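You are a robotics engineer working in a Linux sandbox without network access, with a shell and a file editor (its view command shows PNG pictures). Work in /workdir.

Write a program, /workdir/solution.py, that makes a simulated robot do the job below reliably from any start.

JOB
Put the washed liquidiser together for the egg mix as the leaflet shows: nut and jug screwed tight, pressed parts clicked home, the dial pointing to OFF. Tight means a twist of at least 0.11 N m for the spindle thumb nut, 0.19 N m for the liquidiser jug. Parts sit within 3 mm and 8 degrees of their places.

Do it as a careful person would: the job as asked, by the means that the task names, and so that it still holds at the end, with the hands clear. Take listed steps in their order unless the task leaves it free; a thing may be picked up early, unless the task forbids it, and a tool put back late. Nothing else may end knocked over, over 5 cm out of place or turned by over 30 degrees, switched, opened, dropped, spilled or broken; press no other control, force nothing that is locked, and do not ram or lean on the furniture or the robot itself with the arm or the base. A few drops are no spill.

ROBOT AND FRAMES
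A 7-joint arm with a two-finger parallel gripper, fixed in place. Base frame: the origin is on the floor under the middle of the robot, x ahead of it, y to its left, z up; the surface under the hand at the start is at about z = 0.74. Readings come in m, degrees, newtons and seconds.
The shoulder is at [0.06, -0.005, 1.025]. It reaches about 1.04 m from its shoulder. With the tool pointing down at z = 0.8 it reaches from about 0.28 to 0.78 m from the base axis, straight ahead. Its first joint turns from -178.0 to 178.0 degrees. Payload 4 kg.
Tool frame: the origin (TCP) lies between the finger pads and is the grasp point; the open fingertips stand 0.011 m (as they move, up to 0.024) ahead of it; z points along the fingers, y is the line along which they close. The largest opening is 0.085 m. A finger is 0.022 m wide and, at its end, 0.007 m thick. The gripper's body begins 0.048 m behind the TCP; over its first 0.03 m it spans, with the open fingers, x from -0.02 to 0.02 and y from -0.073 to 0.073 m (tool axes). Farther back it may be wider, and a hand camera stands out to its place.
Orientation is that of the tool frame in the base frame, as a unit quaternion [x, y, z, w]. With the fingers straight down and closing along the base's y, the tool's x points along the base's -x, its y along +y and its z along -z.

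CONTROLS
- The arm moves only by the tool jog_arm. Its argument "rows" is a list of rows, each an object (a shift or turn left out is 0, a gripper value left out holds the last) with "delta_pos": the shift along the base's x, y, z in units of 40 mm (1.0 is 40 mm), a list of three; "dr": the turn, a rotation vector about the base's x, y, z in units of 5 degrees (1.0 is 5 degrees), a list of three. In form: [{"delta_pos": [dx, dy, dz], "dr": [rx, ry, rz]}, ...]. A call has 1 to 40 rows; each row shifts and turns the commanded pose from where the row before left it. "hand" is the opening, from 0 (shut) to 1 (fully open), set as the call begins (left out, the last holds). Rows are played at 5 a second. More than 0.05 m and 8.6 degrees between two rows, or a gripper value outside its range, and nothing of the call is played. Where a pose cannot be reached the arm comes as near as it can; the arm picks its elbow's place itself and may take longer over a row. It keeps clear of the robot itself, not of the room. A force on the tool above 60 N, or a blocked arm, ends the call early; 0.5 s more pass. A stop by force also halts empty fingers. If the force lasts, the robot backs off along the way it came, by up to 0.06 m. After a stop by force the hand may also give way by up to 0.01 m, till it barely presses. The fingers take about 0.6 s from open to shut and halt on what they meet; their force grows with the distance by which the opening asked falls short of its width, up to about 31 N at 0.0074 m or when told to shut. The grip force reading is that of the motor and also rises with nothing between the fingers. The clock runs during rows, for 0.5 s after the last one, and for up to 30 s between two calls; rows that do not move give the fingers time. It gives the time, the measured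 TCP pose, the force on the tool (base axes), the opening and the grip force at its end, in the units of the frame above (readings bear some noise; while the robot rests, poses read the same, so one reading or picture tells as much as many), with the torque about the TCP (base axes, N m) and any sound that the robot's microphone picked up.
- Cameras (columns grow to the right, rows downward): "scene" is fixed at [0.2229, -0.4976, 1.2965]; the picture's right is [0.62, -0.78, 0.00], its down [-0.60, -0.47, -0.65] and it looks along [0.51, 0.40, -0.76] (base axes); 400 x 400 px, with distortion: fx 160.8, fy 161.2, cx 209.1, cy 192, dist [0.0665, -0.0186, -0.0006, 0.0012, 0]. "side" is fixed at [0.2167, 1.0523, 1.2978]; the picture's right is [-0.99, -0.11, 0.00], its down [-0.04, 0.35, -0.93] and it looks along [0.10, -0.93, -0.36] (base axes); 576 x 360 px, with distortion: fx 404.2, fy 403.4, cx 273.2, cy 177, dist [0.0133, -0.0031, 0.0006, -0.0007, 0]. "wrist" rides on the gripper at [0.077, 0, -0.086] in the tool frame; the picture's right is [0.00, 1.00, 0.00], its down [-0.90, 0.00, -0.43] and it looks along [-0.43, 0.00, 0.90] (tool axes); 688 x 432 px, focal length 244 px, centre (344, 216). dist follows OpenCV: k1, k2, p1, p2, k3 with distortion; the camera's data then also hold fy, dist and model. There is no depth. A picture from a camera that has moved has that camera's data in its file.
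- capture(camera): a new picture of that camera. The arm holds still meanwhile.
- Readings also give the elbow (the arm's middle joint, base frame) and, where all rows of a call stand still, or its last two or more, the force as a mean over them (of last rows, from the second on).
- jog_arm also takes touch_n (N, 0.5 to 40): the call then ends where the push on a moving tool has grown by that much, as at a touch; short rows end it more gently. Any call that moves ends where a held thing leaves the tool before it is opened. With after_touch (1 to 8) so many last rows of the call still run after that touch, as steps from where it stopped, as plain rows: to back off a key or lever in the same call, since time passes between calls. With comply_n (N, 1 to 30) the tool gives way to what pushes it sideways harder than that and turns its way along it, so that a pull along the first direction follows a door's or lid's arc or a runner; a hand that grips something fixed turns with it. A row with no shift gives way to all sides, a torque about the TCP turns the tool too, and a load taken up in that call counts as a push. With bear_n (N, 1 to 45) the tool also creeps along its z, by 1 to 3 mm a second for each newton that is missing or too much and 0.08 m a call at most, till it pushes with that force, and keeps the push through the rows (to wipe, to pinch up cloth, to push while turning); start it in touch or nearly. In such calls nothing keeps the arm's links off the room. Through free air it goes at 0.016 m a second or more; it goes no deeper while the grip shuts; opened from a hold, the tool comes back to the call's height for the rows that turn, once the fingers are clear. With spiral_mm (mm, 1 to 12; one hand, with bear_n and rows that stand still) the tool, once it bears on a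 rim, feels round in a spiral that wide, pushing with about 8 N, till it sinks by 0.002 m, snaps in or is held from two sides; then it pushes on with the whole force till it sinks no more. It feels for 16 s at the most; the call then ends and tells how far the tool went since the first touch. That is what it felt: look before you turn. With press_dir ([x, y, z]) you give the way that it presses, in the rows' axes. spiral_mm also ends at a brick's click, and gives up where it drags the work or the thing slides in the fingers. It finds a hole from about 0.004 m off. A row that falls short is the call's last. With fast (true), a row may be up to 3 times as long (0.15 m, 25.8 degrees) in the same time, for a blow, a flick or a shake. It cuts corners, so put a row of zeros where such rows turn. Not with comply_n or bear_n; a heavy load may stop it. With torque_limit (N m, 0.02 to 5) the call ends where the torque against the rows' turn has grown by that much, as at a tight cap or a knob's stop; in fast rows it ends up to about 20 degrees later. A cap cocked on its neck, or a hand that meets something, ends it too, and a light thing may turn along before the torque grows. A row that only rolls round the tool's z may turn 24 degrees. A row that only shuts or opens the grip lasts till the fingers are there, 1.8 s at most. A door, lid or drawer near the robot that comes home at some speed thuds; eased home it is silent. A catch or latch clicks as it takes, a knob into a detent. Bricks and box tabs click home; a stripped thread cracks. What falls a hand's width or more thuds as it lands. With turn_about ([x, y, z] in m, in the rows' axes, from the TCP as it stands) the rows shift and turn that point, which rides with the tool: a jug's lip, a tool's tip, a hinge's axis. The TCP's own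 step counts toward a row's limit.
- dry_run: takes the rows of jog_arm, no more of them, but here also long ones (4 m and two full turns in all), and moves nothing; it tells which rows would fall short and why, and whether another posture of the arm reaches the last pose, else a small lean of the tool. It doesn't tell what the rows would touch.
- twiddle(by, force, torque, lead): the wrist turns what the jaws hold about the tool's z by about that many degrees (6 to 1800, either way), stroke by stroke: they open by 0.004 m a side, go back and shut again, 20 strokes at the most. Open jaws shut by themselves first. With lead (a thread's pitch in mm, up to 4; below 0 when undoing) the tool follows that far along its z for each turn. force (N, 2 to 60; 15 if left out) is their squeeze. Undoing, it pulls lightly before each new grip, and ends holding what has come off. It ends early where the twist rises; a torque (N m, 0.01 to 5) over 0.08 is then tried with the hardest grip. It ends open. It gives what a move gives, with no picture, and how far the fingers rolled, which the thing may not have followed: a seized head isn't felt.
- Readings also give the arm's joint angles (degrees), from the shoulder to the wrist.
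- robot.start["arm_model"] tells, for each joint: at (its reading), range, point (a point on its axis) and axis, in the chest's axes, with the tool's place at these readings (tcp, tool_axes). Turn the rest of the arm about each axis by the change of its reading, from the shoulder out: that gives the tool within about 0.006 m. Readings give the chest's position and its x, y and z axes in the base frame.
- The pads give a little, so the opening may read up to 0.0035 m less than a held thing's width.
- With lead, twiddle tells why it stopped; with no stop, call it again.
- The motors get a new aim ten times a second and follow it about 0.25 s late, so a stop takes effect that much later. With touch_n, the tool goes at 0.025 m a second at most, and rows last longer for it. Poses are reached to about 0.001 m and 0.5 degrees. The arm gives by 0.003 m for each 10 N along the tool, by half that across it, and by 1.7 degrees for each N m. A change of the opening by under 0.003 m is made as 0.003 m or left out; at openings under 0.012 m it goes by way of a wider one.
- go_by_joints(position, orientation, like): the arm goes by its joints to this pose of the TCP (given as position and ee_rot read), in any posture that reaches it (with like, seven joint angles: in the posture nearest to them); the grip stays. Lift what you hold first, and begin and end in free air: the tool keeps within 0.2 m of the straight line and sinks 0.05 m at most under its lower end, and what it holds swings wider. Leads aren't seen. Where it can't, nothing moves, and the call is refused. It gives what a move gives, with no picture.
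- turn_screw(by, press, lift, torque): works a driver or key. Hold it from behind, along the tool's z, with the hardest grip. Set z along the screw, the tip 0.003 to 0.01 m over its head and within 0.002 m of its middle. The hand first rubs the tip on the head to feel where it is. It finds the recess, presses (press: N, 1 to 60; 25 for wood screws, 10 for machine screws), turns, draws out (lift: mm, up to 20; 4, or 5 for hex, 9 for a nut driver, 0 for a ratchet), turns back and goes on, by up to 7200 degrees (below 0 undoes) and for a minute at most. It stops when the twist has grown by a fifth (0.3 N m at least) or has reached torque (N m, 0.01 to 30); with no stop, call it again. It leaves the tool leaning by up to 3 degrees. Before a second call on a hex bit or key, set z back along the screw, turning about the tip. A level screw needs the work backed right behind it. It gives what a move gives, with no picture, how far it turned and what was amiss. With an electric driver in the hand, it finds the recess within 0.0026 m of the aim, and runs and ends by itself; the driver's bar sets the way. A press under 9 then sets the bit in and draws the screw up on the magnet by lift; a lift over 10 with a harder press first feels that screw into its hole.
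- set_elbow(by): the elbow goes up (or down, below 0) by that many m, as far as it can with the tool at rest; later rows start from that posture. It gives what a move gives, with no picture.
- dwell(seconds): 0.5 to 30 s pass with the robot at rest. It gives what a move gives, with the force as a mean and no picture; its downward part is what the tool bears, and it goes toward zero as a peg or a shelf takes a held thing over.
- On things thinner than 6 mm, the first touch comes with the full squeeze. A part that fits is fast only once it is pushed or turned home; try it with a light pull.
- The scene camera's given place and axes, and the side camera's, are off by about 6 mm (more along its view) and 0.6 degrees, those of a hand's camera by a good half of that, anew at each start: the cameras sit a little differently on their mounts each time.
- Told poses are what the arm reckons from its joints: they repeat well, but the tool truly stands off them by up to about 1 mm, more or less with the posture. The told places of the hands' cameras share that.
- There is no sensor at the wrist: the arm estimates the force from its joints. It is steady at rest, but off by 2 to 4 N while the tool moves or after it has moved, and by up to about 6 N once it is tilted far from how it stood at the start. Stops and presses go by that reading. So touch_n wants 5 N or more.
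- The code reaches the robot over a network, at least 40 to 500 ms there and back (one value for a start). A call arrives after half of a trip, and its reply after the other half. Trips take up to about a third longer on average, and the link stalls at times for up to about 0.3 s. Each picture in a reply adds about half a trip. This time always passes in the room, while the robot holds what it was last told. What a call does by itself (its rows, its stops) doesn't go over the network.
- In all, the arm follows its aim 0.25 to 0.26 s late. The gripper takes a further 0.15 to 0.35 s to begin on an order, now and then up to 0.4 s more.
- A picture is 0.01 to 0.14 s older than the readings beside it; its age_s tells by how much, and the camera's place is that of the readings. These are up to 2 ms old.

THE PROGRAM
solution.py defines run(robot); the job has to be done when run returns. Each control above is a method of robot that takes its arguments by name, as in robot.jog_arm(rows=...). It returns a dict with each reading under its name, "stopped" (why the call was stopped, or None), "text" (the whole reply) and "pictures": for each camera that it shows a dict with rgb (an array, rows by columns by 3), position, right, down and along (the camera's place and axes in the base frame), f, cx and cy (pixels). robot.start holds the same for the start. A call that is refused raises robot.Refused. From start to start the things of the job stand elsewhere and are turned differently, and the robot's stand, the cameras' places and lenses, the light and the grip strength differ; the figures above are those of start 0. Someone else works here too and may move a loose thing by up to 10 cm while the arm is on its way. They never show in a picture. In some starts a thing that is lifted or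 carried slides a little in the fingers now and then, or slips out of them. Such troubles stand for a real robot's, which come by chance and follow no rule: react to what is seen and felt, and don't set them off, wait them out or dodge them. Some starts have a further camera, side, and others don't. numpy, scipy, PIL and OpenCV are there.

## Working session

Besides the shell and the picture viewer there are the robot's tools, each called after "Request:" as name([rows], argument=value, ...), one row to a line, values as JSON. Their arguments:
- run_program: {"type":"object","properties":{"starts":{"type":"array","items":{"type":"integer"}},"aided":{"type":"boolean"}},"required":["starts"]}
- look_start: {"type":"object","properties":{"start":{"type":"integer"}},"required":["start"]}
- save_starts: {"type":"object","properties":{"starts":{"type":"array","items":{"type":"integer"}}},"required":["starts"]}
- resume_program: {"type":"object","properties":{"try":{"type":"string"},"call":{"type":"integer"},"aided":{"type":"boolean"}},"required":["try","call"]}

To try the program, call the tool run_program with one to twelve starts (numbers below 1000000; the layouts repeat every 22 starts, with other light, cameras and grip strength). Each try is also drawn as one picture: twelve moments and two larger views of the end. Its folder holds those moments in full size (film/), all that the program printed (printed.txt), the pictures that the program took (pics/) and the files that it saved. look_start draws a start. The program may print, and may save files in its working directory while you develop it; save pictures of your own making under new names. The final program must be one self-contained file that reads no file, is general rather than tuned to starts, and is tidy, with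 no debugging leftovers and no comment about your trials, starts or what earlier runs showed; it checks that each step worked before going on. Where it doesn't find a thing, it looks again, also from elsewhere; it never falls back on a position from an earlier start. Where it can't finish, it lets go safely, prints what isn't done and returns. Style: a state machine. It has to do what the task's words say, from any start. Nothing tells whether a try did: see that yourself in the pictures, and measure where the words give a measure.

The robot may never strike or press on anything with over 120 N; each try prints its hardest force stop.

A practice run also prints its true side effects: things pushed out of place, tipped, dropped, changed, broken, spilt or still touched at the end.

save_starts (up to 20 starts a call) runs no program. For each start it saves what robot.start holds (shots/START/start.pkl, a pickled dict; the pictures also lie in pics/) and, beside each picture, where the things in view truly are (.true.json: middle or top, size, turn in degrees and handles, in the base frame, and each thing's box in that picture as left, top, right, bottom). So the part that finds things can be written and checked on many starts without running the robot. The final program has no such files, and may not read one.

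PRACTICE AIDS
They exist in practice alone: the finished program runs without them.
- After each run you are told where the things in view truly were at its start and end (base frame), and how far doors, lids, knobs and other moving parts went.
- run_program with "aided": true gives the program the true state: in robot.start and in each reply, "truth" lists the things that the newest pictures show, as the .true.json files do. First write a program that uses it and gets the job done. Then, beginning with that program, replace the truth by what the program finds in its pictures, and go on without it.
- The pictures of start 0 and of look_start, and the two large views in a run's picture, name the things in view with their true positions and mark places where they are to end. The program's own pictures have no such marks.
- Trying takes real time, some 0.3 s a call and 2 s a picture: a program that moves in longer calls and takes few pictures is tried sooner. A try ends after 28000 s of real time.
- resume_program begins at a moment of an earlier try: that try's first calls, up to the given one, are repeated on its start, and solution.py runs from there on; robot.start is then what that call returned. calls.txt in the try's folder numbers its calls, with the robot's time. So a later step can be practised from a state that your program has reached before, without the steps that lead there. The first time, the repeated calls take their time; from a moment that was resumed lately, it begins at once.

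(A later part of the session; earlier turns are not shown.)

```bash
cd /workdir && cat src/2_vision.py
```

```text
# ---------------------------------------------------------------------------- vision

# Hues as (log red/green, log blue/green), counted from the hue of the table's wood.
PAINTS = {'wood': (0, 0), 'grey': (-0.34, 0.56), 'blue': (-0.7, 1.0), 'teal': (-1.1, 0.5),
          'green': (-0.95, -0.08), 'yellow': (-0.25, -0.5), 'red': (0.45, 0.15)}


def hue_of(rgb):
    logs = np.log(rgb + 4)
    return logs[..., [0, 2]] - logs[..., [1]]


def sample(image, pixels, outside=0.0):
    """The image's values at these pixels, interpolated."""
    flat = np.clip(pixels, -9, 9999).reshape(-1, pixels.shape[-2], 2).astype(np.float32)
    values = cv2.remap(image, flat, None, cv2.INTER_LINEAR, borderValue=outside)
    return values.reshape(pixels.shape[:-1] + image.shape[2:])


def hull(pixels):
    return cv2.convexHull(pixels.astype(np.float32))[:, 0]


def centroid(polygon):
    moments = cv2.moments(polygon)
    return np.array([moments['m10'], moments['m01']]) / max(moments['m00'], 1e-6)


def overlap(first, second):
    """Intersection over union of two convex polygons."""
    shared = cv2.intersectConvexConvex(first, second)[0]
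    return shared / (cv2.contourArea(first) + cv2.contourArea(second) - shared)


@dataclass
class Optics:
    """What all views share and the program refines as it goes."""
    mount: Pose                # the camera's told pose on the tool
    error: Pose = Pose(0 * Z)  # its true pose in the told one
    wood: np.ndarray = None    # the table's colour


@dataclass(eq=False)
class Sighting:
    kind: Kind
    pose: Pose
    score: float


class View:
    """A picture of the wrist camera."""

    def __init__(self, picture, opening, optics):
        self.rgb = cv2.GaussianBlur(np.asarray(picture['rgb'], np.float32), (0, 0), 0.7)
        axes = np.array([picture[name] for name in ('right', 'down', 'along')]).T
        self.told = Pose(picture['position'], Rotation.from_matrix(axes).as_matrix())
        self.focal, self.middle = picture['f'], np.array([picture['cx'], picture['cy']]) - 0.5
        self.opening, self.optics = opening, optics

    @property
    def camera(self):
        return self.told @ self.optics.error

    @property
    def tool(self):
        return self.told @ self.optics.mount.inverse()

    def project(self, points):
        seen = self.camera.inverse() @ points
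        return self.middle + self.focal * seen[..., :2] / np.maximum(seen[..., 2:], MM)

    def on_level(self, pixel, height):
        camera = self.camera
        ray = camera.R @ np.r_[(pixel - self.middle) / self.focal, 1]
        return camera.p + ray * (height - camera.p[2]) / min(ray[2], -0.01)

    def slant(self, point):
        """The angle from the vertical under which a point is seen."""
        sight = self.camera.p - point
        return np.degrees(np.arctan2(span(sight), sight[..., 2]))

    def unhidden(self, margin):
        """1 where the gripper, grown by a margin in pixels, is out of the way."""
        mask = np.ones(self.rgb.shape[:2], np.float32)
        for box in finger_boxes(self.opening):
            cv2.fillConvexPoly(mask, hull(self.project(self.tool @ corners(box))).astype(np.int32), 0)
        return cv2.erode(mask, np.ones((2 * margin + 1,) * 2), borderValue=0)

    @cached_property
    def hue(self):
        return hue_of(self.rgb) - hue_of(self.optics.wood)

    @cached_property
    def paints(self):
        """For each paint, the pixels that come nearest to it."""
        nearest = np.argmin([((self.hue - hue) ** 2).sum(2) for hue in np.float32(list(PAINTS.values()))], 0)
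        return {paint: nearest == index for index, paint in enumerate(PAINTS)}

    @cached_property
    def gradients(self):
        """Of brightness and of two colour differences, along the columns and along the rows."""
        white = self.optics.wood[1] * np.exp(np.insert(hue_of(self.optics.wood) + PAINTS['grey'], 1, 0))
        mix = np.array([[0.2, 0.4, 0.4], [1, -1, 0], [-0.5, -0.5, 1]]) / white
        image = (self.rgb @ mix.T).astype(np.float32)
        clear = self.unhidden(3)[..., None]
        return [clear * cv2.Scharr(image, -1, *order, scale=1 / 32) for order in ((1, 0), (0, 1))]

    def edges(self, kind, pose):
        """A part's visible edge points in the room, and their normals in the picture."""
        points, directions = edges_of(kind, pose.inverse() @ self.camera.p)
        along = self.project(pose @ (points + 0.1 * MM * directions)) - self.project(pose @ points)
        return pose @ points, along[:, ::-1] * (-1, 1) / (span(along)[:, None] + 1e-9)

    def contrast(self, kind, pixels, normals):
        """How clearly an edge with these normals shows at these pixels."""
        by_column, by_row = (sample(gradient, pixels) for gradient in self.gradients)
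        across = by_column * normals[:, :1] + by_row * normals[:, 1:]
        along = by_row * normals[:, :1] - by_column * normals[:, 1:]
        if kind is BASE:  # black inside, cream outside
            across, along = np.maximum(across[..., :1], 0), along[..., :1]
        return np.sqrt(np.linalg.norm(across, axis=-1) + 0.01) - np.sqrt(np.linalg.norm(along, axis=-1) + 0.01)

    def align(self, kind, pose, reach, swing=0.0, axes=np.eye(3)):
        """Shifts a pose by up to reach along two axes, and turns it by up to swing, till the
        part's edges lie on those of the picture."""
        reach = np.broadcast_to(reach, 2)
        step = np.linalg.norm(pose @ (kind.height * Z) - self.camera.p) / self.focal
        for _ in range(3):
            points, normals = self.edges(kind, pose)
            angle_step = np.degrees(step / span(points - pose.p).max())
            ranges = [np.linspace(-r, r, 2 * int(np.ceil(r / s)) + 1)
                      for r, s in zip((*reach, swing), (step, step, angle_step))]
            shifts = corners(ranges[:2]) @ axes.T[:2]
            scores = np.array([
                self.contrast(kind, self.project((points - pose.p) @ turn(Z, angle).T + pose.p
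                                                 + shifts[:, None]), normals).mean(1)
                for angle in ranges[2]])
            best_angle, best_shift = np.unravel_index(scores.argmax(), scores.shape)
            pose = pose.moved(shifts[best_shift]).turned(ranges[2][best_angle])
            reach, swing, step = np.minimum(reach, step), min(swing, angle_step), step / 3
        return Sighting(kind, pose, scores.max())

    def blobs(self, paint):
        """Convex outlines of the whole patches of a paint, each with the share of wood round it."""
        clear = self.unhidden(10) > 0
        labels, _ = ndimage.label(self.paints[paint] & clear, np.ones((3, 3)))
        for index, box in enumerate(ndimage.find_objects(labels), 1):
            window = tuple(slice(max(side.start - 6, 0), side.stop + 6) for side in box)
            patch = labels[window] == index
            if not 14 <= patch.sum() <= 30000:
                continue
            distance = ndimage.distance_transform_edt(~patch)
            if clear[window][distance < 2].all():
                pixels = np.argwhere(patch)[:, ::-1] + (window[1].start, window[0].start)
                outline = hull(np.vstack([hull(pixels) + 0.5 * side for side in circle(1, 0, 4)[:, :2]]))
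                if paint != 'grey' or patch.sum() > 0.55 * cv2.contourArea(outline):
                    yield outline, self.paints['wood'][window][(distance > 3) & (distance < 6)].mean()

    def cover(self, kind, outline, pose):
        """Slides a pose on its level till the part covers an outline, and rates the match."""
        points, height = hull_points(kind), (pose @ (kind.height / 2 * Z))[2]
        for _ in range(3):
            drawn = hull(self.project(pose @ points))
            pose = pose.moved(self.on_level(centroid(outline), height) - self.on_level(centroid(drawn), height))
        return Sighting(kind, pose, overlap(outline, hull(self.project(pose @ points))))

    def find_painted(self):
        """The opaque parts that stand on the table."""
        for paint in list(PAINTS)[1:]:
            for outline, wood in self.blobs(paint):
                foot = self.on_level(centroid(outline), TABLE)
                if wood < 0.55 or self.slant(foot) > 50:
                    continue
                plan = np.array([self.on_level(pixel, TABLE) for pixel in outline]) - foot
                guess = Pose(foot).turned(bearing(plan[span(plan).argmax()]))
                best = max((self.cover(kind, outline, guess) for kind in PARTS if kind.paint == paint),
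                           key=lambda sighting: sighting.score)
                if best.score > (0.65 if paint == 'grey' else 0.3):
                    yield best

    def ring_peaks(self, image, height, inner, outer):
        """The places on a level where the image is highest on one ring against another ring."""
        cell = 2 * MM
        offsets = np.arange(-0.36, 0.36, cell)
        grid = np.stack(np.meshgrid(offsets, offsets, [height]), -1)[:, :, 0] + self.camera.p * FLAT
        pixels = self.project(grid)
        seen = sample(self.unhidden(10), pixels)
        plan = sample(image.astype(np.float32), pixels) * seen
        reach = np.arange(-34, 35) * cell
        spots = np.stack(np.meshgrid(reach, reach), -1)
        quarters = []
        for quarter in range(4):
            means = []
            for low, high in (inner, outer):
                kernel = (span(spots) >= low) & (span(spots) <= high) & (bearing(spots) // 90 % 4 == quarter)
                share = cv2.filter2D(seen, -1, kernel / kernel.sum())
                means.append(np.where(share > 0.4, cv2.filter2D(plan, -1, kernel / kernel.sum())
                                      / np.maximum(share, 0.4), np.nan))
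            quarters.append(np.nan_to_num(means[0] - means[1]))
        response = np.min(quarters, 0) + 0.3 * np.mean(quarters, 0)
        peaks = (response == ndimage.maximum_filter(response, 31)) & (np.min(quarters, 0) > 0.1)
        return grid[peaks][np.argsort(-response[peaks])[:2]] * FLAT + TABLE * Z

    @cached_property
    def greyness(self):
        grey = np.float32(PAINTS['grey'])
        return np.clip(self.hue @ grey / (grey @ grey), 0, 1).astype(np.float32)

    def find_jug(self):
        """The jug is clear but for its grey rim and handle."""
        rim = TABLE + JUG.height
        for foot in self.ring_peaks(self.greyness, rim, (0.046, 0.049), (0.038, 0.043)):
            sighting = self.align(JUG, Pose(foot), 4 * MM)
            if sighting.score > 0.12:
                sighting.pose = self.pointing(JUG, sighting.pose)
                yield sighting

    def find_base(self):
        """The base has a black deck and a black panel in a cream body."""
        darkness = -np.log(self.rgb[..., 2] + 4)
        for foot in self.ring_peaks(darkness, TABLE + DECK, (0.03, 0.048), (0.058, 0.064)):
            poses = [Pose(foot).turned(yaw) for yaw in range(0, 360, 4)]
            panel = corners((np.linspace(-0.04, 0.04, 7), (-0.085, -0.1, -0.115), (PANEL,)))
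            points = self.project(np.array([pose @ panel for pose in poses]))
            black = self.greyness * np.clip(darkness + np.log(self.optics.wood[0]), 0, 1) * self.unhidden(10)
            fit = ndimage.gaussian_filter1d(sample(black.astype(np.float32), points).mean(1), 1.5, mode='wrap')
            sighting = self.align(BASE, poses[fit.argmax()], 10 * MM, 10)
            if sighting.score > 0.2:
                yield sighting

    def pointing(self, kind, pose):
        """Turns a pose so that its x axis runs along the dial's mark or the jug's handle."""
        if kind is DIAL:
            image, spoke, aside = self.hue[..., 0], line((0.005, 0, 0.018), (0.015, 0, 0.018), 10)[0], 0.003
        else:
            image, spoke, aside = self.greyness, line((0.052, 0, 0.115), (0.082, 0, 0.115), 10)[0], 0.009
        probes = np.array([pose.turned(angle) @ [spoke, spoke + aside * Y, spoke - aside * Y]
                           for angle in range(360)])
        on, left, right = sample(np.ascontiguousarray(image, np.float32), self.project(probes)).mean(2).T
        return pose.turned(ndimage.gaussian_filter1d(2 * on - left - right, 2, mode='wrap').argmax())

    def find_all(self):
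        return [*self.find_painted(), *self.find_jug(), *self.find_base()]


def wood_colour(views):
    """The middle colour of all that is brown in the middle of these views."""
    colours = np.vstack([view.rgb[::4, ::4][view.unhidden(60)[::4, ::4] > 0] for view in views])
    hues = hue_of(colours)
    return np.median(colours[hues[:, 0] - hues[:, 1] > 0.6], axis=0)


def calibrate(views, base, optics):
    """Fits the camera's mounting error and the base's pose to the base's edges in many views.
    Gives that pose and the misfit that is left, in pixels."""
    matches = []
    offsets = np.arange(-3, 3.1, 0.25)[:, None, None]
    for view in views:
        sighting = view.align(BASE, base, 14 * MM, 3)
        if sighting.score > 0.2:
            points, normals = view.edges(BASE, sighting.pose)
            pixels = view.project(points) + offsets * normals
            contrast = np.maximum(view.contrast(BASE, pixels, normals), 0)
            sharp = (contrast.max(0) > 0.25) & (contrast[[0, -1]].max(0) < 0.7 * contrast.max(0))
            weights = contrast[:, sharp, None] ** 3
            matches.append((view, sighting.pose.inverse() @ points[sharp], normals[sharp],
                            (pixels[:, sharp] * weights).sum(0) / weights.sum(0)))
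    if len(matches) < 3:
        return base, np.inf

    def apply(values):
        optics.error = Pose(values[:3] * MM, Rotation.from_rotvec(values[3:6], degrees=True).as_matrix())
        return base.moved((values[6] * X + values[7] * Y) * MM).turned(values[8])

    def misfit(values):
        pose = apply(values)
        return np.concatenate([((view.project(pose @ points) - pixels) * normals).sum(1)
                               for view, points, normals, pixels in matches])

    fit = least_squares(misfit, np.zeros(9), loss='soft_l1', f_scale=0.3)
    return apply(fit.x), np.median(np.abs(fit.fun))
```

```bash
cd /workdir && cat src/3_arm.py src/dev.py build.sh
```

```text
# ---------------------------------------------------------------------------- the arm

class Slipped(Exception):
    """The part has left the fingers."""


class Blocked(Exception):
    """A move did not get where it should."""


class Arm:
    """Moves the tool to absolute poses, and keeps track of the pose it was last told."""
    UPPER_ARM, FOREARM, HAND = 0.4208, 0.3143, 0.3095
    REACH = (0.27, 0.724)  # from the shoulder to the wrist
    SWING_RADIUS = 0.6

    def __init__(self, robot):
        self.robot, self.reading = robot, robot.start
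        first, second = robot.start['arm_model']['point'][:2]
        self.shoulder = np.add(robot.start['chest position'], (first[0], first[1], second[2]))
        self.aim = self.pose
        self.clicked = False

    @property
    def pose(self):
        return Pose(self.reading['position'], Rotation.from_quat(self.reading['ee_rot']).as_matrix())

    @property
    def opening(self):
        return self.reading['width']

    def azimuth(self, point):
        return bearing(point - self.shoulder)

    def distance(self, point):
        return span(point - self.shoulder)

    def place(self, azimuth, distance, height):
        return self.shoulder * FLAT + (distance * cos(azimuth), distance * sin(azimuth), height)

    def wrist(self, pose):
        return pose @ (-self.HAND * Z)

    def roll(self, pose):
        """Nearly the angle of the last joint."""
        return wrap(bearing(pose.R[:, 1]) + 90 - self.azimuth(self.wrist(pose)))

    def reaches(self, pose):
        return (self.REACH[0] < np.linalg.norm(self.wrist(pose) - self.shoulder) < self.REACH[1]
                and abs(self.roll(pose)) < 152)

    def posture(self, pose):
        """Rough joint angles for a pose, with the elbow straight up."""
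        wrist = self.wrist(pose) - self.shoulder
        bend = np.degrees(np.arccos(np.clip((wrist @ wrist - self.UPPER_ARM ** 2 - self.FOREARM ** 2)
                                            / (2 * self.UPPER_ARM * self.FOREARM), -1, 1)))
        upper = np.degrees(np.arctan2(span(wrist), wrist[2])
                           - np.arctan2(self.FOREARM * sin(bend), self.UPPER_ARM + self.FOREARM * cos(bend)))
        fingers = pose.R[:, 2] @ turn(Z, bearing(wrist))
        pitch = np.degrees(np.arctan2(fingers[0], fingers[2])) % 360
        return [float(angle) for angle in (bearing(wrist), upper, 0, bend, 0, pitch - upper - bend, self.roll(pose))]

    def forearm_points(self, pose):
        """Points on the underside of the forearm."""
        azimuth, upper = self.posture(pose)[:2]
        elbow = self.shoulder + turn(Z, azimuth) @ (sin(upper), 0, cos(upper)) * self.UPPER_ARM
        middle = line(self.wrist(pose), elbow, 8)[0] - 0.05 * Z
        return np.vstack([middle + side * turn(Z, azimuth)[:, 1] for side in (-0.04, 0, 0.04)])

    def call(self, control, **arguments):
        """Runs a control, and gives the reason why it stopped early, if it did."""
        self.reading = getattr(self.robot, control)(**arguments)
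        text, stopped = self.reading['text'], self.reading['stopped'] or ''
        self.clicked |= 'snap' in text or 'click' in text
        if 'commanded pose is now the measured' in text or 'out of reach' in text:
            self.aim = self.pose
        if 'left the tool' in text:
            raise Slipped
        return stopped

    def move(self, *poses, stride=0.04, **options):
        """Goes through the poses in straight lines. Gives True if a guard in the options ended it."""
        origin, rows = self.aim, []
        for pose in poses:
            shift, spin = pose.p - self.aim.p, rotation_vector(pose.R @ self.aim.R.T)
            count = int(max(np.linalg.norm(shift) / stride, np.linalg.norm(spin) / 7)) + 1
            rows += [{'delta_pos': (shift / count / 0.04).tolist(), 'dr': (spin / count / 5).tolist()}] * count
            self.aim = pose
        for first in range(0, len(rows), 40):
            stopped = self.call('jog_arm', rows=rows[first:first + 40], **options)
            if stopped:
                way = poses[-1].p - origin.p
                if "row's line" in self.reading['text']:
                    self.aim = origin.moved(way * ((self.pose.p - origin.p) @ way) / (way @ way))
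                else:
                    self.aim = self.pose
                if 'asked' in stopped:
                    return True
                raise Blocked(stopped)
            if 'out of reach' in self.reading['text'] and np.linalg.norm(self.pose.p - poses[-1].p) > 0.02:
                raise Blocked('a pose is out of reach')
        return False

    def lift(self, height, **options):
        return self.move(self.aim.moved(height * Z), **options)

    def touch_down(self, depth, force=5):
        """Lowers the tool by up to depth. Gives True if it touched something."""
        return self.lift(-depth, stride=0.004, touch_n=force)

    def relax(self):
        """Takes the push off the tool."""
        self.lift(self.pose.p[2] - self.aim.p[2], stride=0.008)

    def set_hand(self, opening):
        self.call('jog_arm', rows=[{}, {}], hand=min(opening / 0.085, 1.0))

    def swing(self, pose):
        stopped = self.call('go_by_joints', position=pose.p.tolist(), like=self.posture(pose),
                            orientation=Rotation.from_matrix(pose.R).as_quat().tolist())
        self.aim = self.pose if stopped else pose
        if stopped:
            raise Blocked(stopped)

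    def within_reach(self, pose):
        """The pose with the fingers tilted away from the robot as far as it takes to reach it."""
        axis = -turn(Z, self.azimuth(pose.p))[:, 1]
        for tilt in range(0, 60, 2):
            if np.linalg.norm(self.wrist(pose.turned(tilt, axis)) - self.shoulder) < self.REACH[1]:
                return pose.turned(tilt, axis)
        return pose

    def raised(self, pose, level):
        return self.within_reach(pose.moved(max(level - pose.p[2], 0) * Z))

    def travel(self, goal, level):
        """Rises to a level, draws in, swings round by the joints, reaches out and comes down."""
        radius = min(self.distance(self.aim.p), self.distance(goal.p), self.SWING_RADIUS)

        def way_up(pose):
            high = self.raised(pose, level)
            drawn_in = self.place(self.azimuth(pose.p), max(radius, 0.4), high.p[2])
            return [pose, high, high, self.within_reach(Pose(drawn_in, facing(bearing(pose.R[:, 1]) + 90)))]

        self.move(*way_up(self.aim)[1:])
        way_down = way_up(goal)[::-1]
        self.swing(way_down[0])
        self.move(*way_down[1:])



# ======================= development wrapper
import pickle as _pk, time as _time, traceback as _tb
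np.set_printoptions(suppress=True, precision=1, linewidth=200)
def LOG(*a):
    with open('log.txt', 'a') as f: print(*a, file=f)
_KIND = {k.name: k for k in PARTS + (BASE,)}
def true_pose(t):
    k = _KIND[t['name']]; p = Pose([*t['centre'][:2], t['centre'][2] - k.height / 2 if k is not BASE else .74]).turned(t['yaw'])
    if k is BASE: p = p @ Pose(.031 * Y)
    if k is JUG: p = p @ Pose(-.018 * X)
    if k is DIAL: p = p.turned(90)
    return p
def _plain(o):
    if isinstance(o, Pose): return ('Pose', o.p, o.R)
    if isinstance(o, Step): return ('Step', STEPS.index(o))
    if isinstance(o, Kind): return ('Kind', o.name)
    if isinstance(o, (Sighting, Grip, Optics, Table)): return ('Obj', type(o).__name__, {k: _plain(v) for k, v in vars(o).items() if k != 'grid'})
    if isinstance(o, dict): return ('Dict', type(o).__name__, [(_plain(k), _plain(v)) for k, v in o.items()])
    if isinstance(o, (list, tuple, set)): return ('Seq', type(o).__name__, [_plain(v) for v in o])
    return o
def _unplain(o):
    if not isinstance(o, tuple): return o
    if o[0] == 'Pose': return Pose(*o[1:])
    if o[0] == 'Step': return STEPS[o[1]]
    if o[0] == 'Kind': return _KIND[o[1]]
    if o[0] == 'Obj':
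        c = globals()[o[1]]; x = Table() if c is Table else c.__new__(c); vars(x).update({k: _unplain(v) for k, v in o[2].items()}); return x
    if o[0] == 'Dict': return eval(o[1])({_unplain(k): _unplain(v) for k, v in o[2]})
    return eval(o[1])(_unplain(v) for v in o[2])
def _state(job): return _plain({k: v for k, v in vars(job).items() if k not in ('robot', 'arm', 'mounts') and not callable(v) and not isinstance(v, View)})
class _Rob:
    def __init__(s, r): s.r = r; s.start = r.start; s.Refused = r.Refused; s.n = 0; s.truth = None; s.state = ''
    def __getattr__(s, name):
        def f(**k):
            s.n += 1
            try: o = getattr(s.r, name)(**k)
            except s.Refused as e: LOG('   REFUSED', s.n, name, {a: b for a, b in k.items() if a != 'rows'}, e); raise
            if name == 'capture':
                s.truth = o.get('truth'); pic = dict(o['pictures'][k['camera']]); pic.pop('rgb')
                _pk.dump(dict(pic=pic, truth=s.truth, opening=s.job.arm.opening, state=s.state, job=_state(s.job)), open(f'c{s.n:04d}.pkl', 'wb'))
            else:
                ex = [l.replace("the force on the tool changed by as much as was asked; the commanded pose now lies on the row's line, as far along as the tool got", 'touch') for l in o['text'].split('\n') if not l.startswith(('chest', 'elbow', 'time', 'position', 'ee_rot', 'force:', 'ft_torque', 'width', 'grip_force', 'joint', 'mean force'))]
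                LOG('     .', s.n, name[:3], {a: round(b, 3) for a, b in k.items() if isinstance(b, (int, float))}, 't', o['time'], o['position'], 'F', o['force'], 'w', o['width'], o['grip_force'], 'j', np.round(o['joint angles']).astype(int).tolist(), *ex)
            return o
        return f
RESUME = None
def run(robot):
    R = _Rob(robot); job = R.job = Job(R); t0 = _time.time()
    al = View.align
    def align(v, kind, pose, *a, **k):
        s = al(v, kind, pose, *a, **k)
        if _tb.extract_stack()[-2].name in ('find_jug', 'find_base', 'find_painted'): return s
        T = [t for t in R.truth or [] if t['name'] == kind.name]; e = ''
        if T:
            t = min(T, key=lambda t: np.linalg.norm(true_pose(t).p - s.pose.p)); tp = true_pose(t); ax = turn(Z, bearing(v.tool.R[:, 1]) + 90)
            e = f"err {(s.pose.p - tp.p) @ ax * 1000} yaw {wrap(s.pose.yaw - tp.yaw, kind.period) if kind.period else 0:.1f} tilt {t['tilt']}"
        LOG('   fit', R.n, kind.name.split()[-1], f'{s.score:.2f}', 'shift', ((s.pose.p - pose.p) @ turn(Z, bearing(v.tool.R[:, 1]) + 90) * 1000)[:2], e)
        return s
    View.align = align
    def hook(name):
        f = getattr(job, name)
        def g():
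            R.state = name
            LOG('STATE', name, job.step.kind.name.split()[-1] if job.step else '', 'call', R.n, f'real {_time.time() - t0:.0f} cpu {_time.process_time():.0f}', *([f'touch {1000 * (job.arm.pose.p[2] - job.seated):.1f}'] if name in ('press', 'release', 'screw_nut') else []), *([f'turned {job.jug_turned:.0f}'] if job.step and job.kind is JUG else []))
            _pk.dump(dict(job=_state(job), aim=_plain(job.arm.aim), state=name, n=R.n), open(f'st{R.n:04d}_{name}.pkl', 'wb'))
            return f()
        setattr(job, name, g)
    for n in STATE_NAMES: hook(n)
    if RESUME:
        import base64, zlib
        d = _pk.loads(zlib.decompress(base64.b64decode(RESUME))); vars(job).update(_unplain(d['job'])); job.arm.aim = _unplain(d['aim']); R.n = d['n']; job.begin = getattr(job, d['state'])
    try: job.run()
    except Exception: LOG('CRASH', _tb.format_exc()); print('CRASH')
    LOG('END', len(job.fitted), job.trouble, f'real {_time.time() - t0:.0f}')
#!/bin/bash
# ./build.sh final | dev [runs/X/stNNNN_state.pkl]
cat src/1_model.py src/2_vision.py src/3_arm.py src/4_job.py > solution.py
if [ "$1" != final ]; then
  cat src/dev.py >> solution.py
  python - "$2" <<'PY'
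import re,sys,base64,zlib
s=open('src/4_job.py').read();s=s[s.index('# ---- states'):]
n=[m for m in re.findall(r'    def (\w+)\(self\):',s) if re.search(r'self\.'+m+r'\b(?!\()',open('src/4_job.py').read())]
with open('solution.py','a') as f:
    f.write(f'STATE_NAMES={n}\n')
    if sys.argv[1]: f.write(f'RESUME={base64.b64encode(zlib.compress(open(sys.argv[1],"rb").read()))}\n')
PY
fi
python -c "import ast;ast.parse(open('solution.py').read())"
```

```bash
cd /workdir && cat src/4_job.py
```

```text
# ---------------------------------------------------------------------------- the table

class Table:
    """What has been seen on the table, and where it is bare."""
    CELL = 0.01

    def __init__(self):
        self.sightings = []
        ticks = np.arange(-1.2, 1.2, self.CELL)
        self.grid = np.stack(np.meshgrid(ticks, ticks, [TABLE]), -1)[:, :, 0]
        self.bare = np.zeros(self.grid.shape[:2], bool)
        self.outline = None

    def note(self, view, close=False):
        """Takes in a view and gives its sightings. A close look overrules what was known."""
        wood = (view.paints['wood'] * view.unhidden(10)).astype(np.float32)
        self.bare |= (sample(wood, view.project(self.grid)) > 0.99) & (view.slant(self.grid) < 60)
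        fresh = view.find_all()
        if close:
            self.sightings = [old for old in self.sightings if old.kind is JUG or sample(
                wood, view.project(old.pose @ circle(0.8 * old.kind.radius, 0.005))).mean() < 0.9]
        for new in fresh:
            near = [old for old in self.sightings if span(old.pose.p - new.pose.p) < 0.02]
            score = new.score * cos(view.slant(new.pose.p)) + sum(old.score for old in near if old.kind is new.kind)
            overruled = close and view.slant(new.pose.p) < 25
            self.sightings = [old for old in self.sightings
                              if not (old in near and (overruled or old.kind is new.kind))
                              and not old.kind is new.kind is JUG]
            self.sightings.append(Sighting(new.kind, new.pose, score))
        return fresh

    def forget(self, place):
        self.sightings = [old for old in self.sightings if span(old.pose.p - place) > 0.015]

    def likeliest(self, kind):
        return sorted((s for s in self.sightings if s.kind is kind), key=lambda s: -s.score)[:kind.count]

    def mark_out(self):
        """The ground that the parts span is table, also where they hide it."""
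        parts = [sighting for kind in (BASE, *PARTS) for sighting in self.likeliest(kind)]
        self.outline = hull(np.array([part.pose.p[:2] for part in parts]))
        self.bare |= clearance(self.grid, [b for part in parts for b in blocks_of(part.kind, part.pose)]) < 0.02

    def blocks(self):
        return [b for s in self.sightings if s.kind is not BASE for b in blocks_of(s.kind, s.pose)]

    def headroom(self, points):
        """How far points stay over unknown things such as the leaflet, taken as steep hills."""
        hills = np.minimum(2 * self.CELL * ndimage.distance_transform_edt(~self.bare), 0.28)
        heights = sample(hills.astype(np.float32), (points - self.grid[0, 0])[..., :2] / self.CELL)
        return np.where(heights > 0.01, points[..., 2] - TABLE - heights, 1.0)

    def room(self, blocks):
        """Places among the parts, and the free radius round each."""
        inside = np.zeros(self.bare.shape, np.uint8)
        cv2.fillConvexPoly(inside, ((self.outline - self.grid[0, 0, :2]) / self.CELL).astype(np.int32), 1)
        places = self.grid[inside > 0]
        to_unknown = self.CELL * ndimage.distance_transform_edt(self.bare)[inside > 0]
        to_outline = self.CELL * ndimage.distance_transform_edt(inside)[inside > 0]
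        return places, np.minimum.reduce([clearance(places, blocks), to_unknown, to_outline + 0.05])


# ---------------------------------------------------------------------------- the job

class Job:
    """The state machine. Each state is a method that gives the next state, or None at the end."""
    ATTEMPTS = 10          # grips for one step
    SEARCHES = 3           # sweeps of the table for one step
    HOVER = 0.006          # between a held part and the top of what it goes onto
    NUT_TORQUE, NUT_PITCH = 0.2, 1.0
    JUG_TORQUE, JUG_PITCH = 0.3, 0.004

    def __init__(self, robot):
        self.robot, self.arm, self.table = robot, Arm(robot), Table()
        self.optics, self.mounts = Optics(None), []
        self.base, self.calibrated = None, False
        self.fitted = {}       # the steps that are done, with each part's pose on the base
        self.step = None       # the step whose part is being handled
        self.early = False     # that part is only being brought nearer
        self.brought = set()
        self.part = None       # its pose on the table
        self.grip, self.fits = None, False
        self.seated = None     # the height of the TCP with the part on its seat
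        self.jug_turned = 0
        self.hold = None       # its pose in the tool frame, while it is held
        self.counts = Counter()
        self.trouble = None

    def run(self):
        state = self.begin
        while state:
            try:
                state = state()
            except Slipped:
                state = self.lost
            except (Blocked, self.robot.Refused) as error:
                state = self.retry('moves', 6, self.back_off, f'the arm could not move ({error})')

    def retry(self, what, limit, state, trouble):
        """Gives a state, unless this step has needed it too often."""
        self.counts[self.step, what] += 1
        if self.counts[self.step, what] <= limit:
            return state
        if self.trouble:
            return self.report
        self.trouble = trouble
        return self.back_off

    # ---- looking

    @property
    def kind(self):
        return self.step.kind

    @property
    def level(self):
        """The TCP's height for going from place to place."""
        tallest = max([0.155] + [pose.p[2] + step.kind.height for step, pose in self.fitted.items()])
        return TABLE + tallest + 0.045 + (self.kind.grip_height if self.hold else 0)

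    def look(self):
        view = View(self.robot.capture(camera='wrist')['pictures']['wrist'], self.arm.opening, self.optics)
        if not self.calibrated:
            self.mounts.append(self.arm.pose.inverse() @ view.told)
            self.optics.mount = Pose(np.mean([mount.p for mount in self.mounts], axis=0),
                                     Rotation.from_matrix([mount.R for mount in self.mounts]).mean().as_matrix())
        return view

    def look_down_on(self, place, roll=0):
        """Takes a view from over a place."""
        azimuth, distance = self.arm.azimuth(place), np.clip(self.arm.distance(place), 0.38, 0.8)
        R = facing(azimuth + roll, 0 if roll else np.interp(distance, (0.45, 0.7), (0, 25)))
        spot = self.arm.place(azimuth, distance, self.level) - R @ self.optics.mount.p * FLAT
        self.arm.travel(self.arm.within_reach(Pose(spot, R)), self.level)
        return self.look()

    def refit_base(self, view):
        """Follows the base, which is loose. Gives False if the view doesn't show it in its place."""
        sighting = view.align(BASE, self.base, 4 * MM, 2)
        if sighting.score > 0.08:
            self.base = sighting.pose
        return sighting.score > 0.08

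    def seat(self, step):
        """The seat in the room. The parts on the spindle follow the collar's small play."""
        place = np.array(step.seat)
        for done, pose in self.fitted.items():
            if done.kind in (COLLAR, RING, JUG, LID):
                place[:2] = pose.p[:2]
        return self.base @ Pose(place).turned(step.yaw)

    # ---- planning

    def base_blocks(self, steps):
        return blocks_of(BASE, self.base) + [b for step in steps for b in blocks_of(
            step.kind, self.base @ self.fitted.get(step, Pose(step.seat)))]

    def cost(self, tools, opening, blocks, wanted, headroom=0.035):
        """For each tool pose: low if it is roomy and easy on the wrist, infinite if out of reach."""
        hand = hand_points(opening)
        points = np.array([np.vstack([tool @ hand, self.arm.forearm_points(tool)]) for tool in tools])
        gaps = clearance(points, blocks).min(1)
        cramped = np.maximum(1 - gaps / wanted, 0)
        overhung = np.clip(-self.table.headroom(points).min(1) / 0.03, 0, 3)
        rolls = np.array([self.arm.roll(tool) for tool in tools]) / 150
        reached = [self.arm.reaches(tool) and self.arm.reaches(tool.moved(headroom * Z)) for tool in tools]
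        return np.where(reached, 4 * cramped + 10 * (gaps < 0.5 * MM) + overhung + rolls ** 2, np.inf)

    def seat_cost(self, step, tools, grip):
        neighbours = [other for other in STEPS if other is not step and other.seat[2] <= DECK]
        cost = self.cost(tools, grip.release, self.base_blocks(neighbours), 0.005,
                         self.entry(step) + self.HOVER + 0.002)
        if step.kind is NUT:  # the wrist needs room to turn it clockwise
            cost += [abs(self.arm.roll(tool) - 70) / 50 for tool in tools]
        return cost

    @staticmethod
    def entry(step):
        """How far over its seat a part comes clear of the pin, spindle or rim that takes it."""
        if step.kind in (RING, DISC, STAR, NUT):
            return SPINDLE_TOP - step.seat[2]
        return {COLLAR: 0.018, JUG: 0.042}.get(step.kind, 0.012)

    def ways_to_seat(self, step, grip):
        """The tool poses that put a part on its seat with this grip."""
        return [self.seat(step).turned(angle) @ grip.tool for angle in range(0, 360, step.kind.period or 5)]

    def plan(self, step, part, steps_done):
        """Chooses a grip. Gives it, and whether it also serves for fitting the part."""
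        kind = step.kind
        blocks = self.table.blocks() + self.base_blocks(steps_done) + lug_blocks(kind, part)

        def ranked(tilts, sides):
            choices = list(product(range(0, 360, 10), tilts, sides))
            grips = [grip_on(kind, *choice) for choice in choices]
            costs = self.cost([part @ grip.tool for grip in grips], grips[0].approach, blocks, 0.012)
            costs += [abs(tilt) / 15 for _, tilt, _ in choices]
            return [(costs[index], grips[index]) for index in np.argsort(costs) if np.isfinite(costs[index])]

        tilts = {LID: (0, 5, 10, 15), STOPPER: (0, 5, 10, 15)}.get(kind, (0,))
        direct = [(cost + self.seat_cost(step, self.ways_to_seat(step, grip), grip).min(), grip)
                  for tilt in tilts
                  for cost, grip in ranked([tilt], (1, -1) if kind is JUG else (0,))[:72 if kind.period else 1]]
        nearer = ranked(range(0, 55, 5), (1, -1) if kind in WALL_RADIUS else (0,))[:1]
        choices = [(cost, grip, True) for cost, grip in direct] + [(cost + 8, grip, False) for cost, grip in nearer]
        cost, grip, fits = min(choices, key=lambda choice: choice[0], default=(np.inf, None, False))
        return (grip, fits) if np.isfinite(cost) else (None, False)

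    # ---- states: getting to know the table

    def begin(self):
        self.arm.set_hand(0.085)
        self.arm.lift(max(TABLE + 0.33 - self.arm.aim.p[2], 0))
        return self.survey

    def survey(self):
        """Sweeps the table in two arcs, which lie differently each time."""
        offset = 13 * (self.counts['surveys'] % 3) - 13 * 3 * (self.counts['surveys'] % 3 == 2)
        self.counts['surveys'] += 1
        self.arm.move(self.arm.raised(self.arm.aim, max(self.level, TABLE + 0.3)))
        views = []
        for azimuths, distance, tilt in (((-80, -50, -20, 10, 40), 0.40, 20), ((40, 10, -20, -50, -80), 0.62, 33)):
            for azimuth in np.add(azimuths, offset):
                self.arm.swing(Pose(self.arm.place(azimuth, distance, TABLE + 0.36), facing(azimuth, tilt)))
                views.append(self.look())
        if not self.calibrated:
            self.optics.wood = wood_colour(views)
        for view in views:
            self.table.note(view)
        return self.locate if self.base else self.find_base

    def find_base(self):
        """Looks at the base from several sides, which also calibrates the camera."""
        for sighting in self.table.likeliest(BASE):
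            self.table.sightings.remove(sighting)
            views = [self.look_down_on(sighting.pose.p)]
            for sighting in views[0].find_base():
                middle = sighting.pose @ (-0.02 * Y)
                for roll, rise in ((-130, 0), (-50, 0.07), (40, 0), (130, 0.01)):
                    pose = Pose(middle * FLAT + (self.level + rise) * Z, facing(self.arm.azimuth(middle) + roll))
                    self.arm.swing(self.arm.within_reach(pose))
                    views.append(self.look())
                base, misfit = calibrate(views, sighting.pose, self.optics)
                if misfit < 0.5:
                    self.base, self.calibrated = base, True
                    if self.table.outline is None:
                        self.table.sightings.append(sighting)
                        self.table.mark_out()
                    self.table.sightings = [s for s in self.table.sightings if s.kind is not BASE]
                    return self.choose
                self.optics.error = Pose(0 * Z)
        return self.retry('searches', self.SEARCHES, self.survey, 'the liquidiser base was not found')

    def choose(self):
        """Takes up the next step. Before the jug goes on, it brings in what the jug would bar."""
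        waiting = [step for step in STEPS if step not in self.fitted]
        if not waiting:
            return self.back_off
        self.step, self.early = waiting[0], False
        if self.kind is JUG:
            for step in waiting[1:]:
                if step not in self.brought:
                    self.step, self.early = step, True
        return self.locate

    # ---- states: taking a part

    def locate(self):
        """Looks straight down on where the part was last seen."""
        self.arm.set_hand(0.085) if self.arm.aim.p[2] >= self.level - MM else self.rise_and_open()
        for sighting in self.table.likeliest(self.kind)[:1]:
            view = self.look_down_on(sighting.pose.p)
            self.table.sightings.remove(sighting)
            for found in self.table.note(view, close=True):
                if found.kind is self.kind and span(found.pose.p - sighting.pose.p) < 0.02:
                    found = self.measure(view, found.pose, 4 * MM)
                    if found.score > 0.05:
                        self.part = found.pose
                        return self.approach
                    self.table.forget(found.pose.p)
            return self.retry('looks', 25, self.locate, f'the {self.kind.name} was not found')
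        return self.retry('searches', self.SEARCHES, self.survey, f'the {self.kind.name} was not found')

    def rise_and_open(self):
        self.arm.move(self.arm.raised(self.arm.aim, self.level))
        self.arm.set_hand(0.085)

    def measure(self, view, pose, reach, axes=np.eye(3)):
        """The part's exact pose, from a rough one."""
        sighting = view.align(self.kind, pose, reach, {STAR: 30, COLLAR: 10}.get(self.kind, 0), axes)
        if self.kind in (DIAL, JUG):
            sighting.pose = view.pointing(self.kind, sighting.pose)
        return sighting

    def approach(self):
        """Chooses a grip and lowers the open fingers round the part."""
        self.table.forget(self.part.p)
        done = STEPS[:STEPS.index(self.step)]
        self.grip, self.fits = self.plan(self.step, self.part, done)
        if self.early and not self.fits:
            self.grip, _ = self.plan(self.step, self.part, self.fitted)
        self.table.sightings.append(Sighting(self.kind, self.part, 99))
        if self.early and self.fits:
            self.brought.add(self.step)
            return self.choose
        if not self.grip:
            return self.retry('plans', 1, self.locate, f'the {self.kind.name} is out of reach')
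        height = min(self.kind.height - self.kind.grip_height, 0.025) + 0.015
        self.arm.set_hand(self.grip.approach)
        self.arm.travel((self.part @ self.grip.tool).moved(height * Z), self.level)
        touched = self.arm.touch_down(height, force=7)
        return self.retry('grips', self.ATTEMPTS, self.locate if touched else self.take,
                          f'the {self.kind.name} could not be fitted')

    def take(self):
        """Makes sure that the part is still between the fingers, and grips it."""
        view = self.look()
        found = view.align(self.kind, self.part, 6 * MM)
        if found.score < 0.04 or span(found.pose.p - self.part.p) > 3 * MM:
            return self.locate
        self.arm.set_hand(self.grip.closed)
        if abs(self.arm.opening - (self.grip.closed or self.kind.width)) > (0.0035 if self.kind is not RING else 0.007):
            self.arm.set_hand(self.grip.approach)
            return self.locate
        self.hold = view.tool.inverse() @ found.pose
        self.hold.p[1] = self.grip.tool.inverse().p[1]
        self.table.forget(self.part.p)
        self.arm.lift(0.03, stride=0.015)
        return self.line_up if self.fits else self.put_down

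    def put_down(self):
        """Sets the held part on a free place within easy reach, to take it afresh."""
        places, room = self.table.room(self.table.blocks() + self.base_blocks(self.fitted))
        wanted = self.kind.radius + (0.07 if self.kind is JUG else 0.05)
        merit = (np.minimum(room, wanted) - 0.05 * span(places - self.arm.aim.p)
                 - np.maximum(np.abs(self.arm.distance(places) - 0.5) - 0.08, 0))
        spot = Pose(places[merit.argmax()])
        tools = [spot.turned(angle) @ self.grip.tool for angle in range(0, 360, 10)]
        blocks = self.table.blocks() + self.base_blocks(self.fitted)
        costs = self.cost(tools, self.grip.approach, blocks, 0.02)
        costs += [100 * max(0.03 - clearance(tool @ self.hold @ hull_points(self.kind), blocks).min(), 0) for tool in tools]
        self.arm.travel(tools[costs.argmin()].moved(0.025 * Z), self.level)
        self.arm.touch_down(0.032)
        self.table.sightings.append(Sighting(self.kind, spot, 99))
        self.let_go(self.grip.approach)
        return self.back_off if self.trouble else self.locate

    def let_go(self, opening):
        self.hold = None
        self.arm.set_hand(opening)
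        self.arm.move(self.arm.within_reach(self.arm.aim @ Pose(-0.045 * Z)), stride=0.015)

    def lost(self):
        """The part has slipped out: it will lie near the place under the hand."""
        self.hold = None
        self.table.sightings.append(Sighting(self.kind, Pose(self.arm.pose.p * FLAT + TABLE * Z), 0.1))
        return self.back_off

    # ---- states: fitting a part

    def line_up(self):
        """Holds the part just over its seat, and measures both in one view."""
        tools = self.ways_to_seat(self.step, self.grip)
        goal = tools[self.seat_cost(self.step, tools, self.grip).argmin()]
        self.arm.travel(goal.moved((self.entry(self.step) + self.HOVER) * Z), self.level)
        view = self.look()
        if not self.refit_base(view) and self.kind not in (JUG, LID, STOPPER):
            return self.put_down
        expected = view.tool @ self.hold
        held = view.align(self.kind, expected, (7 * MM, 2 * MM), axes=turn(Z, bearing(view.tool.R[:, 1]) + 90))
        if held.score < 0.04 or span(held.pose.p - expected.p) > 2 * MM:
            return self.put_down
        seat = self.seat(self.step)
        spin = wrap(seat.yaw - view.pointing(DIAL, held.pose).yaw) if self.kind is DIAL else 0
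        if abs(spin) > 12:
            return self.put_down
        self.arm.move(self.arm.aim.moved((seat.p - held.pose.p) * FLAT).turned(spin))
        self.seated = self.arm.aim.p[2] + seat.p[2] - held.pose.p[2]
        return self.insert

    def insert(self):
        """Lowers the part till it touches. If it stands too high it has missed; then it feels round."""
        above = self.arm.aim
        self.arm.clicked = False
        for offset in [0 * Z, *circle(1.5 * MM, 0, 4)[[0, 2, 1, 3]]]:
            self.arm.move(above.moved(above.R @ offset * FLAT))
            touched = self.arm.touch_down(above.p[2] - self.seated + 0.005)
            if touched and self.arm.pose.p[2] < self.seated + self.kind.travel + 0.003:
                return {'press': self.press, 'rest': self.release,
                        'screw': self.screw_nut if self.kind is NUT else self.screw_jug}[self.kind.fastening]
            self.arm.lift(above.p[2] - self.arm.aim.p[2], stride=0.01)
            if not touched:
                break
        return self.put_down

    def press(self):
        """Pushes harder and harder, by aiming below the seat, till the part clicks."""
        for depth in (0.011, 0.004, 0.004):
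            if not self.arm.clicked:
                self.arm.lift(-depth, stride=0.0015)
        self.arm.relax()
        if self.arm.clicked:
            return self.release
        self.arm.lift(0.02, stride=0.005)
        return self.put_down

    def screw_nut(self):
        """Runs the nut down, two turns at a time, till the twist rises."""
        start, turned = self.arm.aim, 0
        while turned < 3600:
            stopped = self.arm.call('twiddle', by=720, lead=self.NUT_PITCH, torque=self.NUT_TORQUE)
            self.arm.aim = self.arm.pose
            turned += max(self.arm.reading['fingers rolled'], 100)
            if 'torque asked' in stopped and turned > 1800:
                return self.release
            self.arm.move(start.moved(-min(turned / 360 * self.NUT_PITCH * MM, NUT.travel) * Z))
        self.hold = None
        return self.retry('screwing', 0, None, 'the nut did not come tight')

    def jug_stroke(self, tool, limit=180):
        """The poses in reach that turn the jug clockwise from a tool pose, 4 degrees apart."""
        axis = self.seat(self.step)
        poses = []
        for angle in np.arange(4, limit + 1, 4):
            pose = (axis.turned(-angle) @ axis.inverse() @ tool).moved(-angle / 360 * self.JUG_PITCH * Z)
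            if not self.arm.reaches(pose.moved(0.01 * Z)) or self.arm.roll(pose) < -135:
                break
            poses.append(pose)
        return poses

    def turn_jug(self, limit, torque):
        """Gives how far the jug turned, and whether the torque ended that."""
        before = self.arm.pose
        stopped = self.arm.move(*self.jug_stroke(self.arm.aim, limit), torque_limit=torque)
        return (bearing(before.R[:, 1]) - bearing(self.arm.pose.R[:, 1]) + 90) % 360 - 90, stopped

    def screw_jug(self):
        """Turns the jug by its wall, stroke by stroke, till it stands against its stop."""
        while self.jug_stroke(self.arm.aim):
            if self.jug_turned < 335:
                angle, stopped = self.turn_jug(min(344 - self.jug_turned, 180), 1.5 * self.JUG_TORQUE)
            else:
                angle, stopped = self.turn_jug(24, self.JUG_TORQUE)
            self.jug_turned += angle
            if stopped and angle < 1.5 or self.jug_turned > 800:
                if 320 < self.jug_turned < 800:
                    return self.release
                self.hold = None
                return self.retry('screwing', 0, None, 'the jug did not screw down')
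        return self.retry('strokes', 15, self.regrip_jug, 'the jug did not come tight')

    def regrip_jug(self):
        """Lets go of the jug and takes its wall where the next stroke is longest."""
        seat, jug = self.seat(self.step), self.arm.aim @ self.hold
        jug = Pose(seat.p * FLAT + jug.p * Z).turned(jug.yaw)
        self.let_go(self.grip.release)
        grips = [grip_on(JUG, heading, 0, side) for heading, side in product(range(0, 360, 5), (1, -1))
                 if abs(wrap(heading + 90 * side)) > 35]
        grips = [grip for grip in grips if self.arm.reaches(jug @ grip.tool @ Pose(-0.035 * Z))
                 and self.arm.roll(jug @ grip.tool) < 140]
        self.grip = max(grips, key=lambda grip: 4 * len(self.jug_stroke(jug @ grip.tool))
                        - 0.1 * abs(self.arm.roll(jug @ grip.tool) - 90))
        tool = jug @ self.grip.tool
        self.arm.travel(tool @ Pose(-0.035 * Z), tool.p[2] + 0.05)
        if self.arm.move(tool, stride=0.004, touch_n=7):
            raise Blocked('the fingers met the rim of the jug')
        self.arm.set_hand(0)
        self.hold = self.grip.tool.inverse()
        return self.screw_jug

    def release(self):
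        """Lets go, and checks that the part sits on its seat."""
        seat = self.seat(self.step)
        expected = Pose(seat.p).turned((self.arm.aim @ self.hold).yaw)
        self.let_go(self.grip.release)
        self.arm.set_hand(0.085)
        view = self.look()
        self.refit_base(view)
        found = view.align(self.kind, expected, 5 * MM)
        if found.score < 0.03 or span(found.pose.p - seat.p) > 3 * MM:
            return self.retry('checks', 0, None, f'the {self.kind.name} is not on its seat')
        self.fitted[self.step] = self.base.inverse() @ found.pose
        return self.choose

    # ---- states: ending

    def back_off(self):
        """Gets the hand empty and clear; then goes on, unless the job is done or given up."""
        if self.hold:
            return self.put_down
        self.arm.set_hand(max(self.arm.opening, self.grip.release) if self.grip else 0.085)
        self.rise_and_open()
        if self.trouble or len(self.fitted) == len(STEPS):
            return self.report
        return self.locate if self.base else self.survey

    def report(self):
        waiting = [step.kind.name for step in STEPS if step not in self.fitted]
        if waiting:
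            print(f'Stopped: {self.trouble}. Not fitted: {", ".join(waiting)}.')
        else:
            print('The liquidiser is put together.')


def run(robot):
    Job(robot).run()
```

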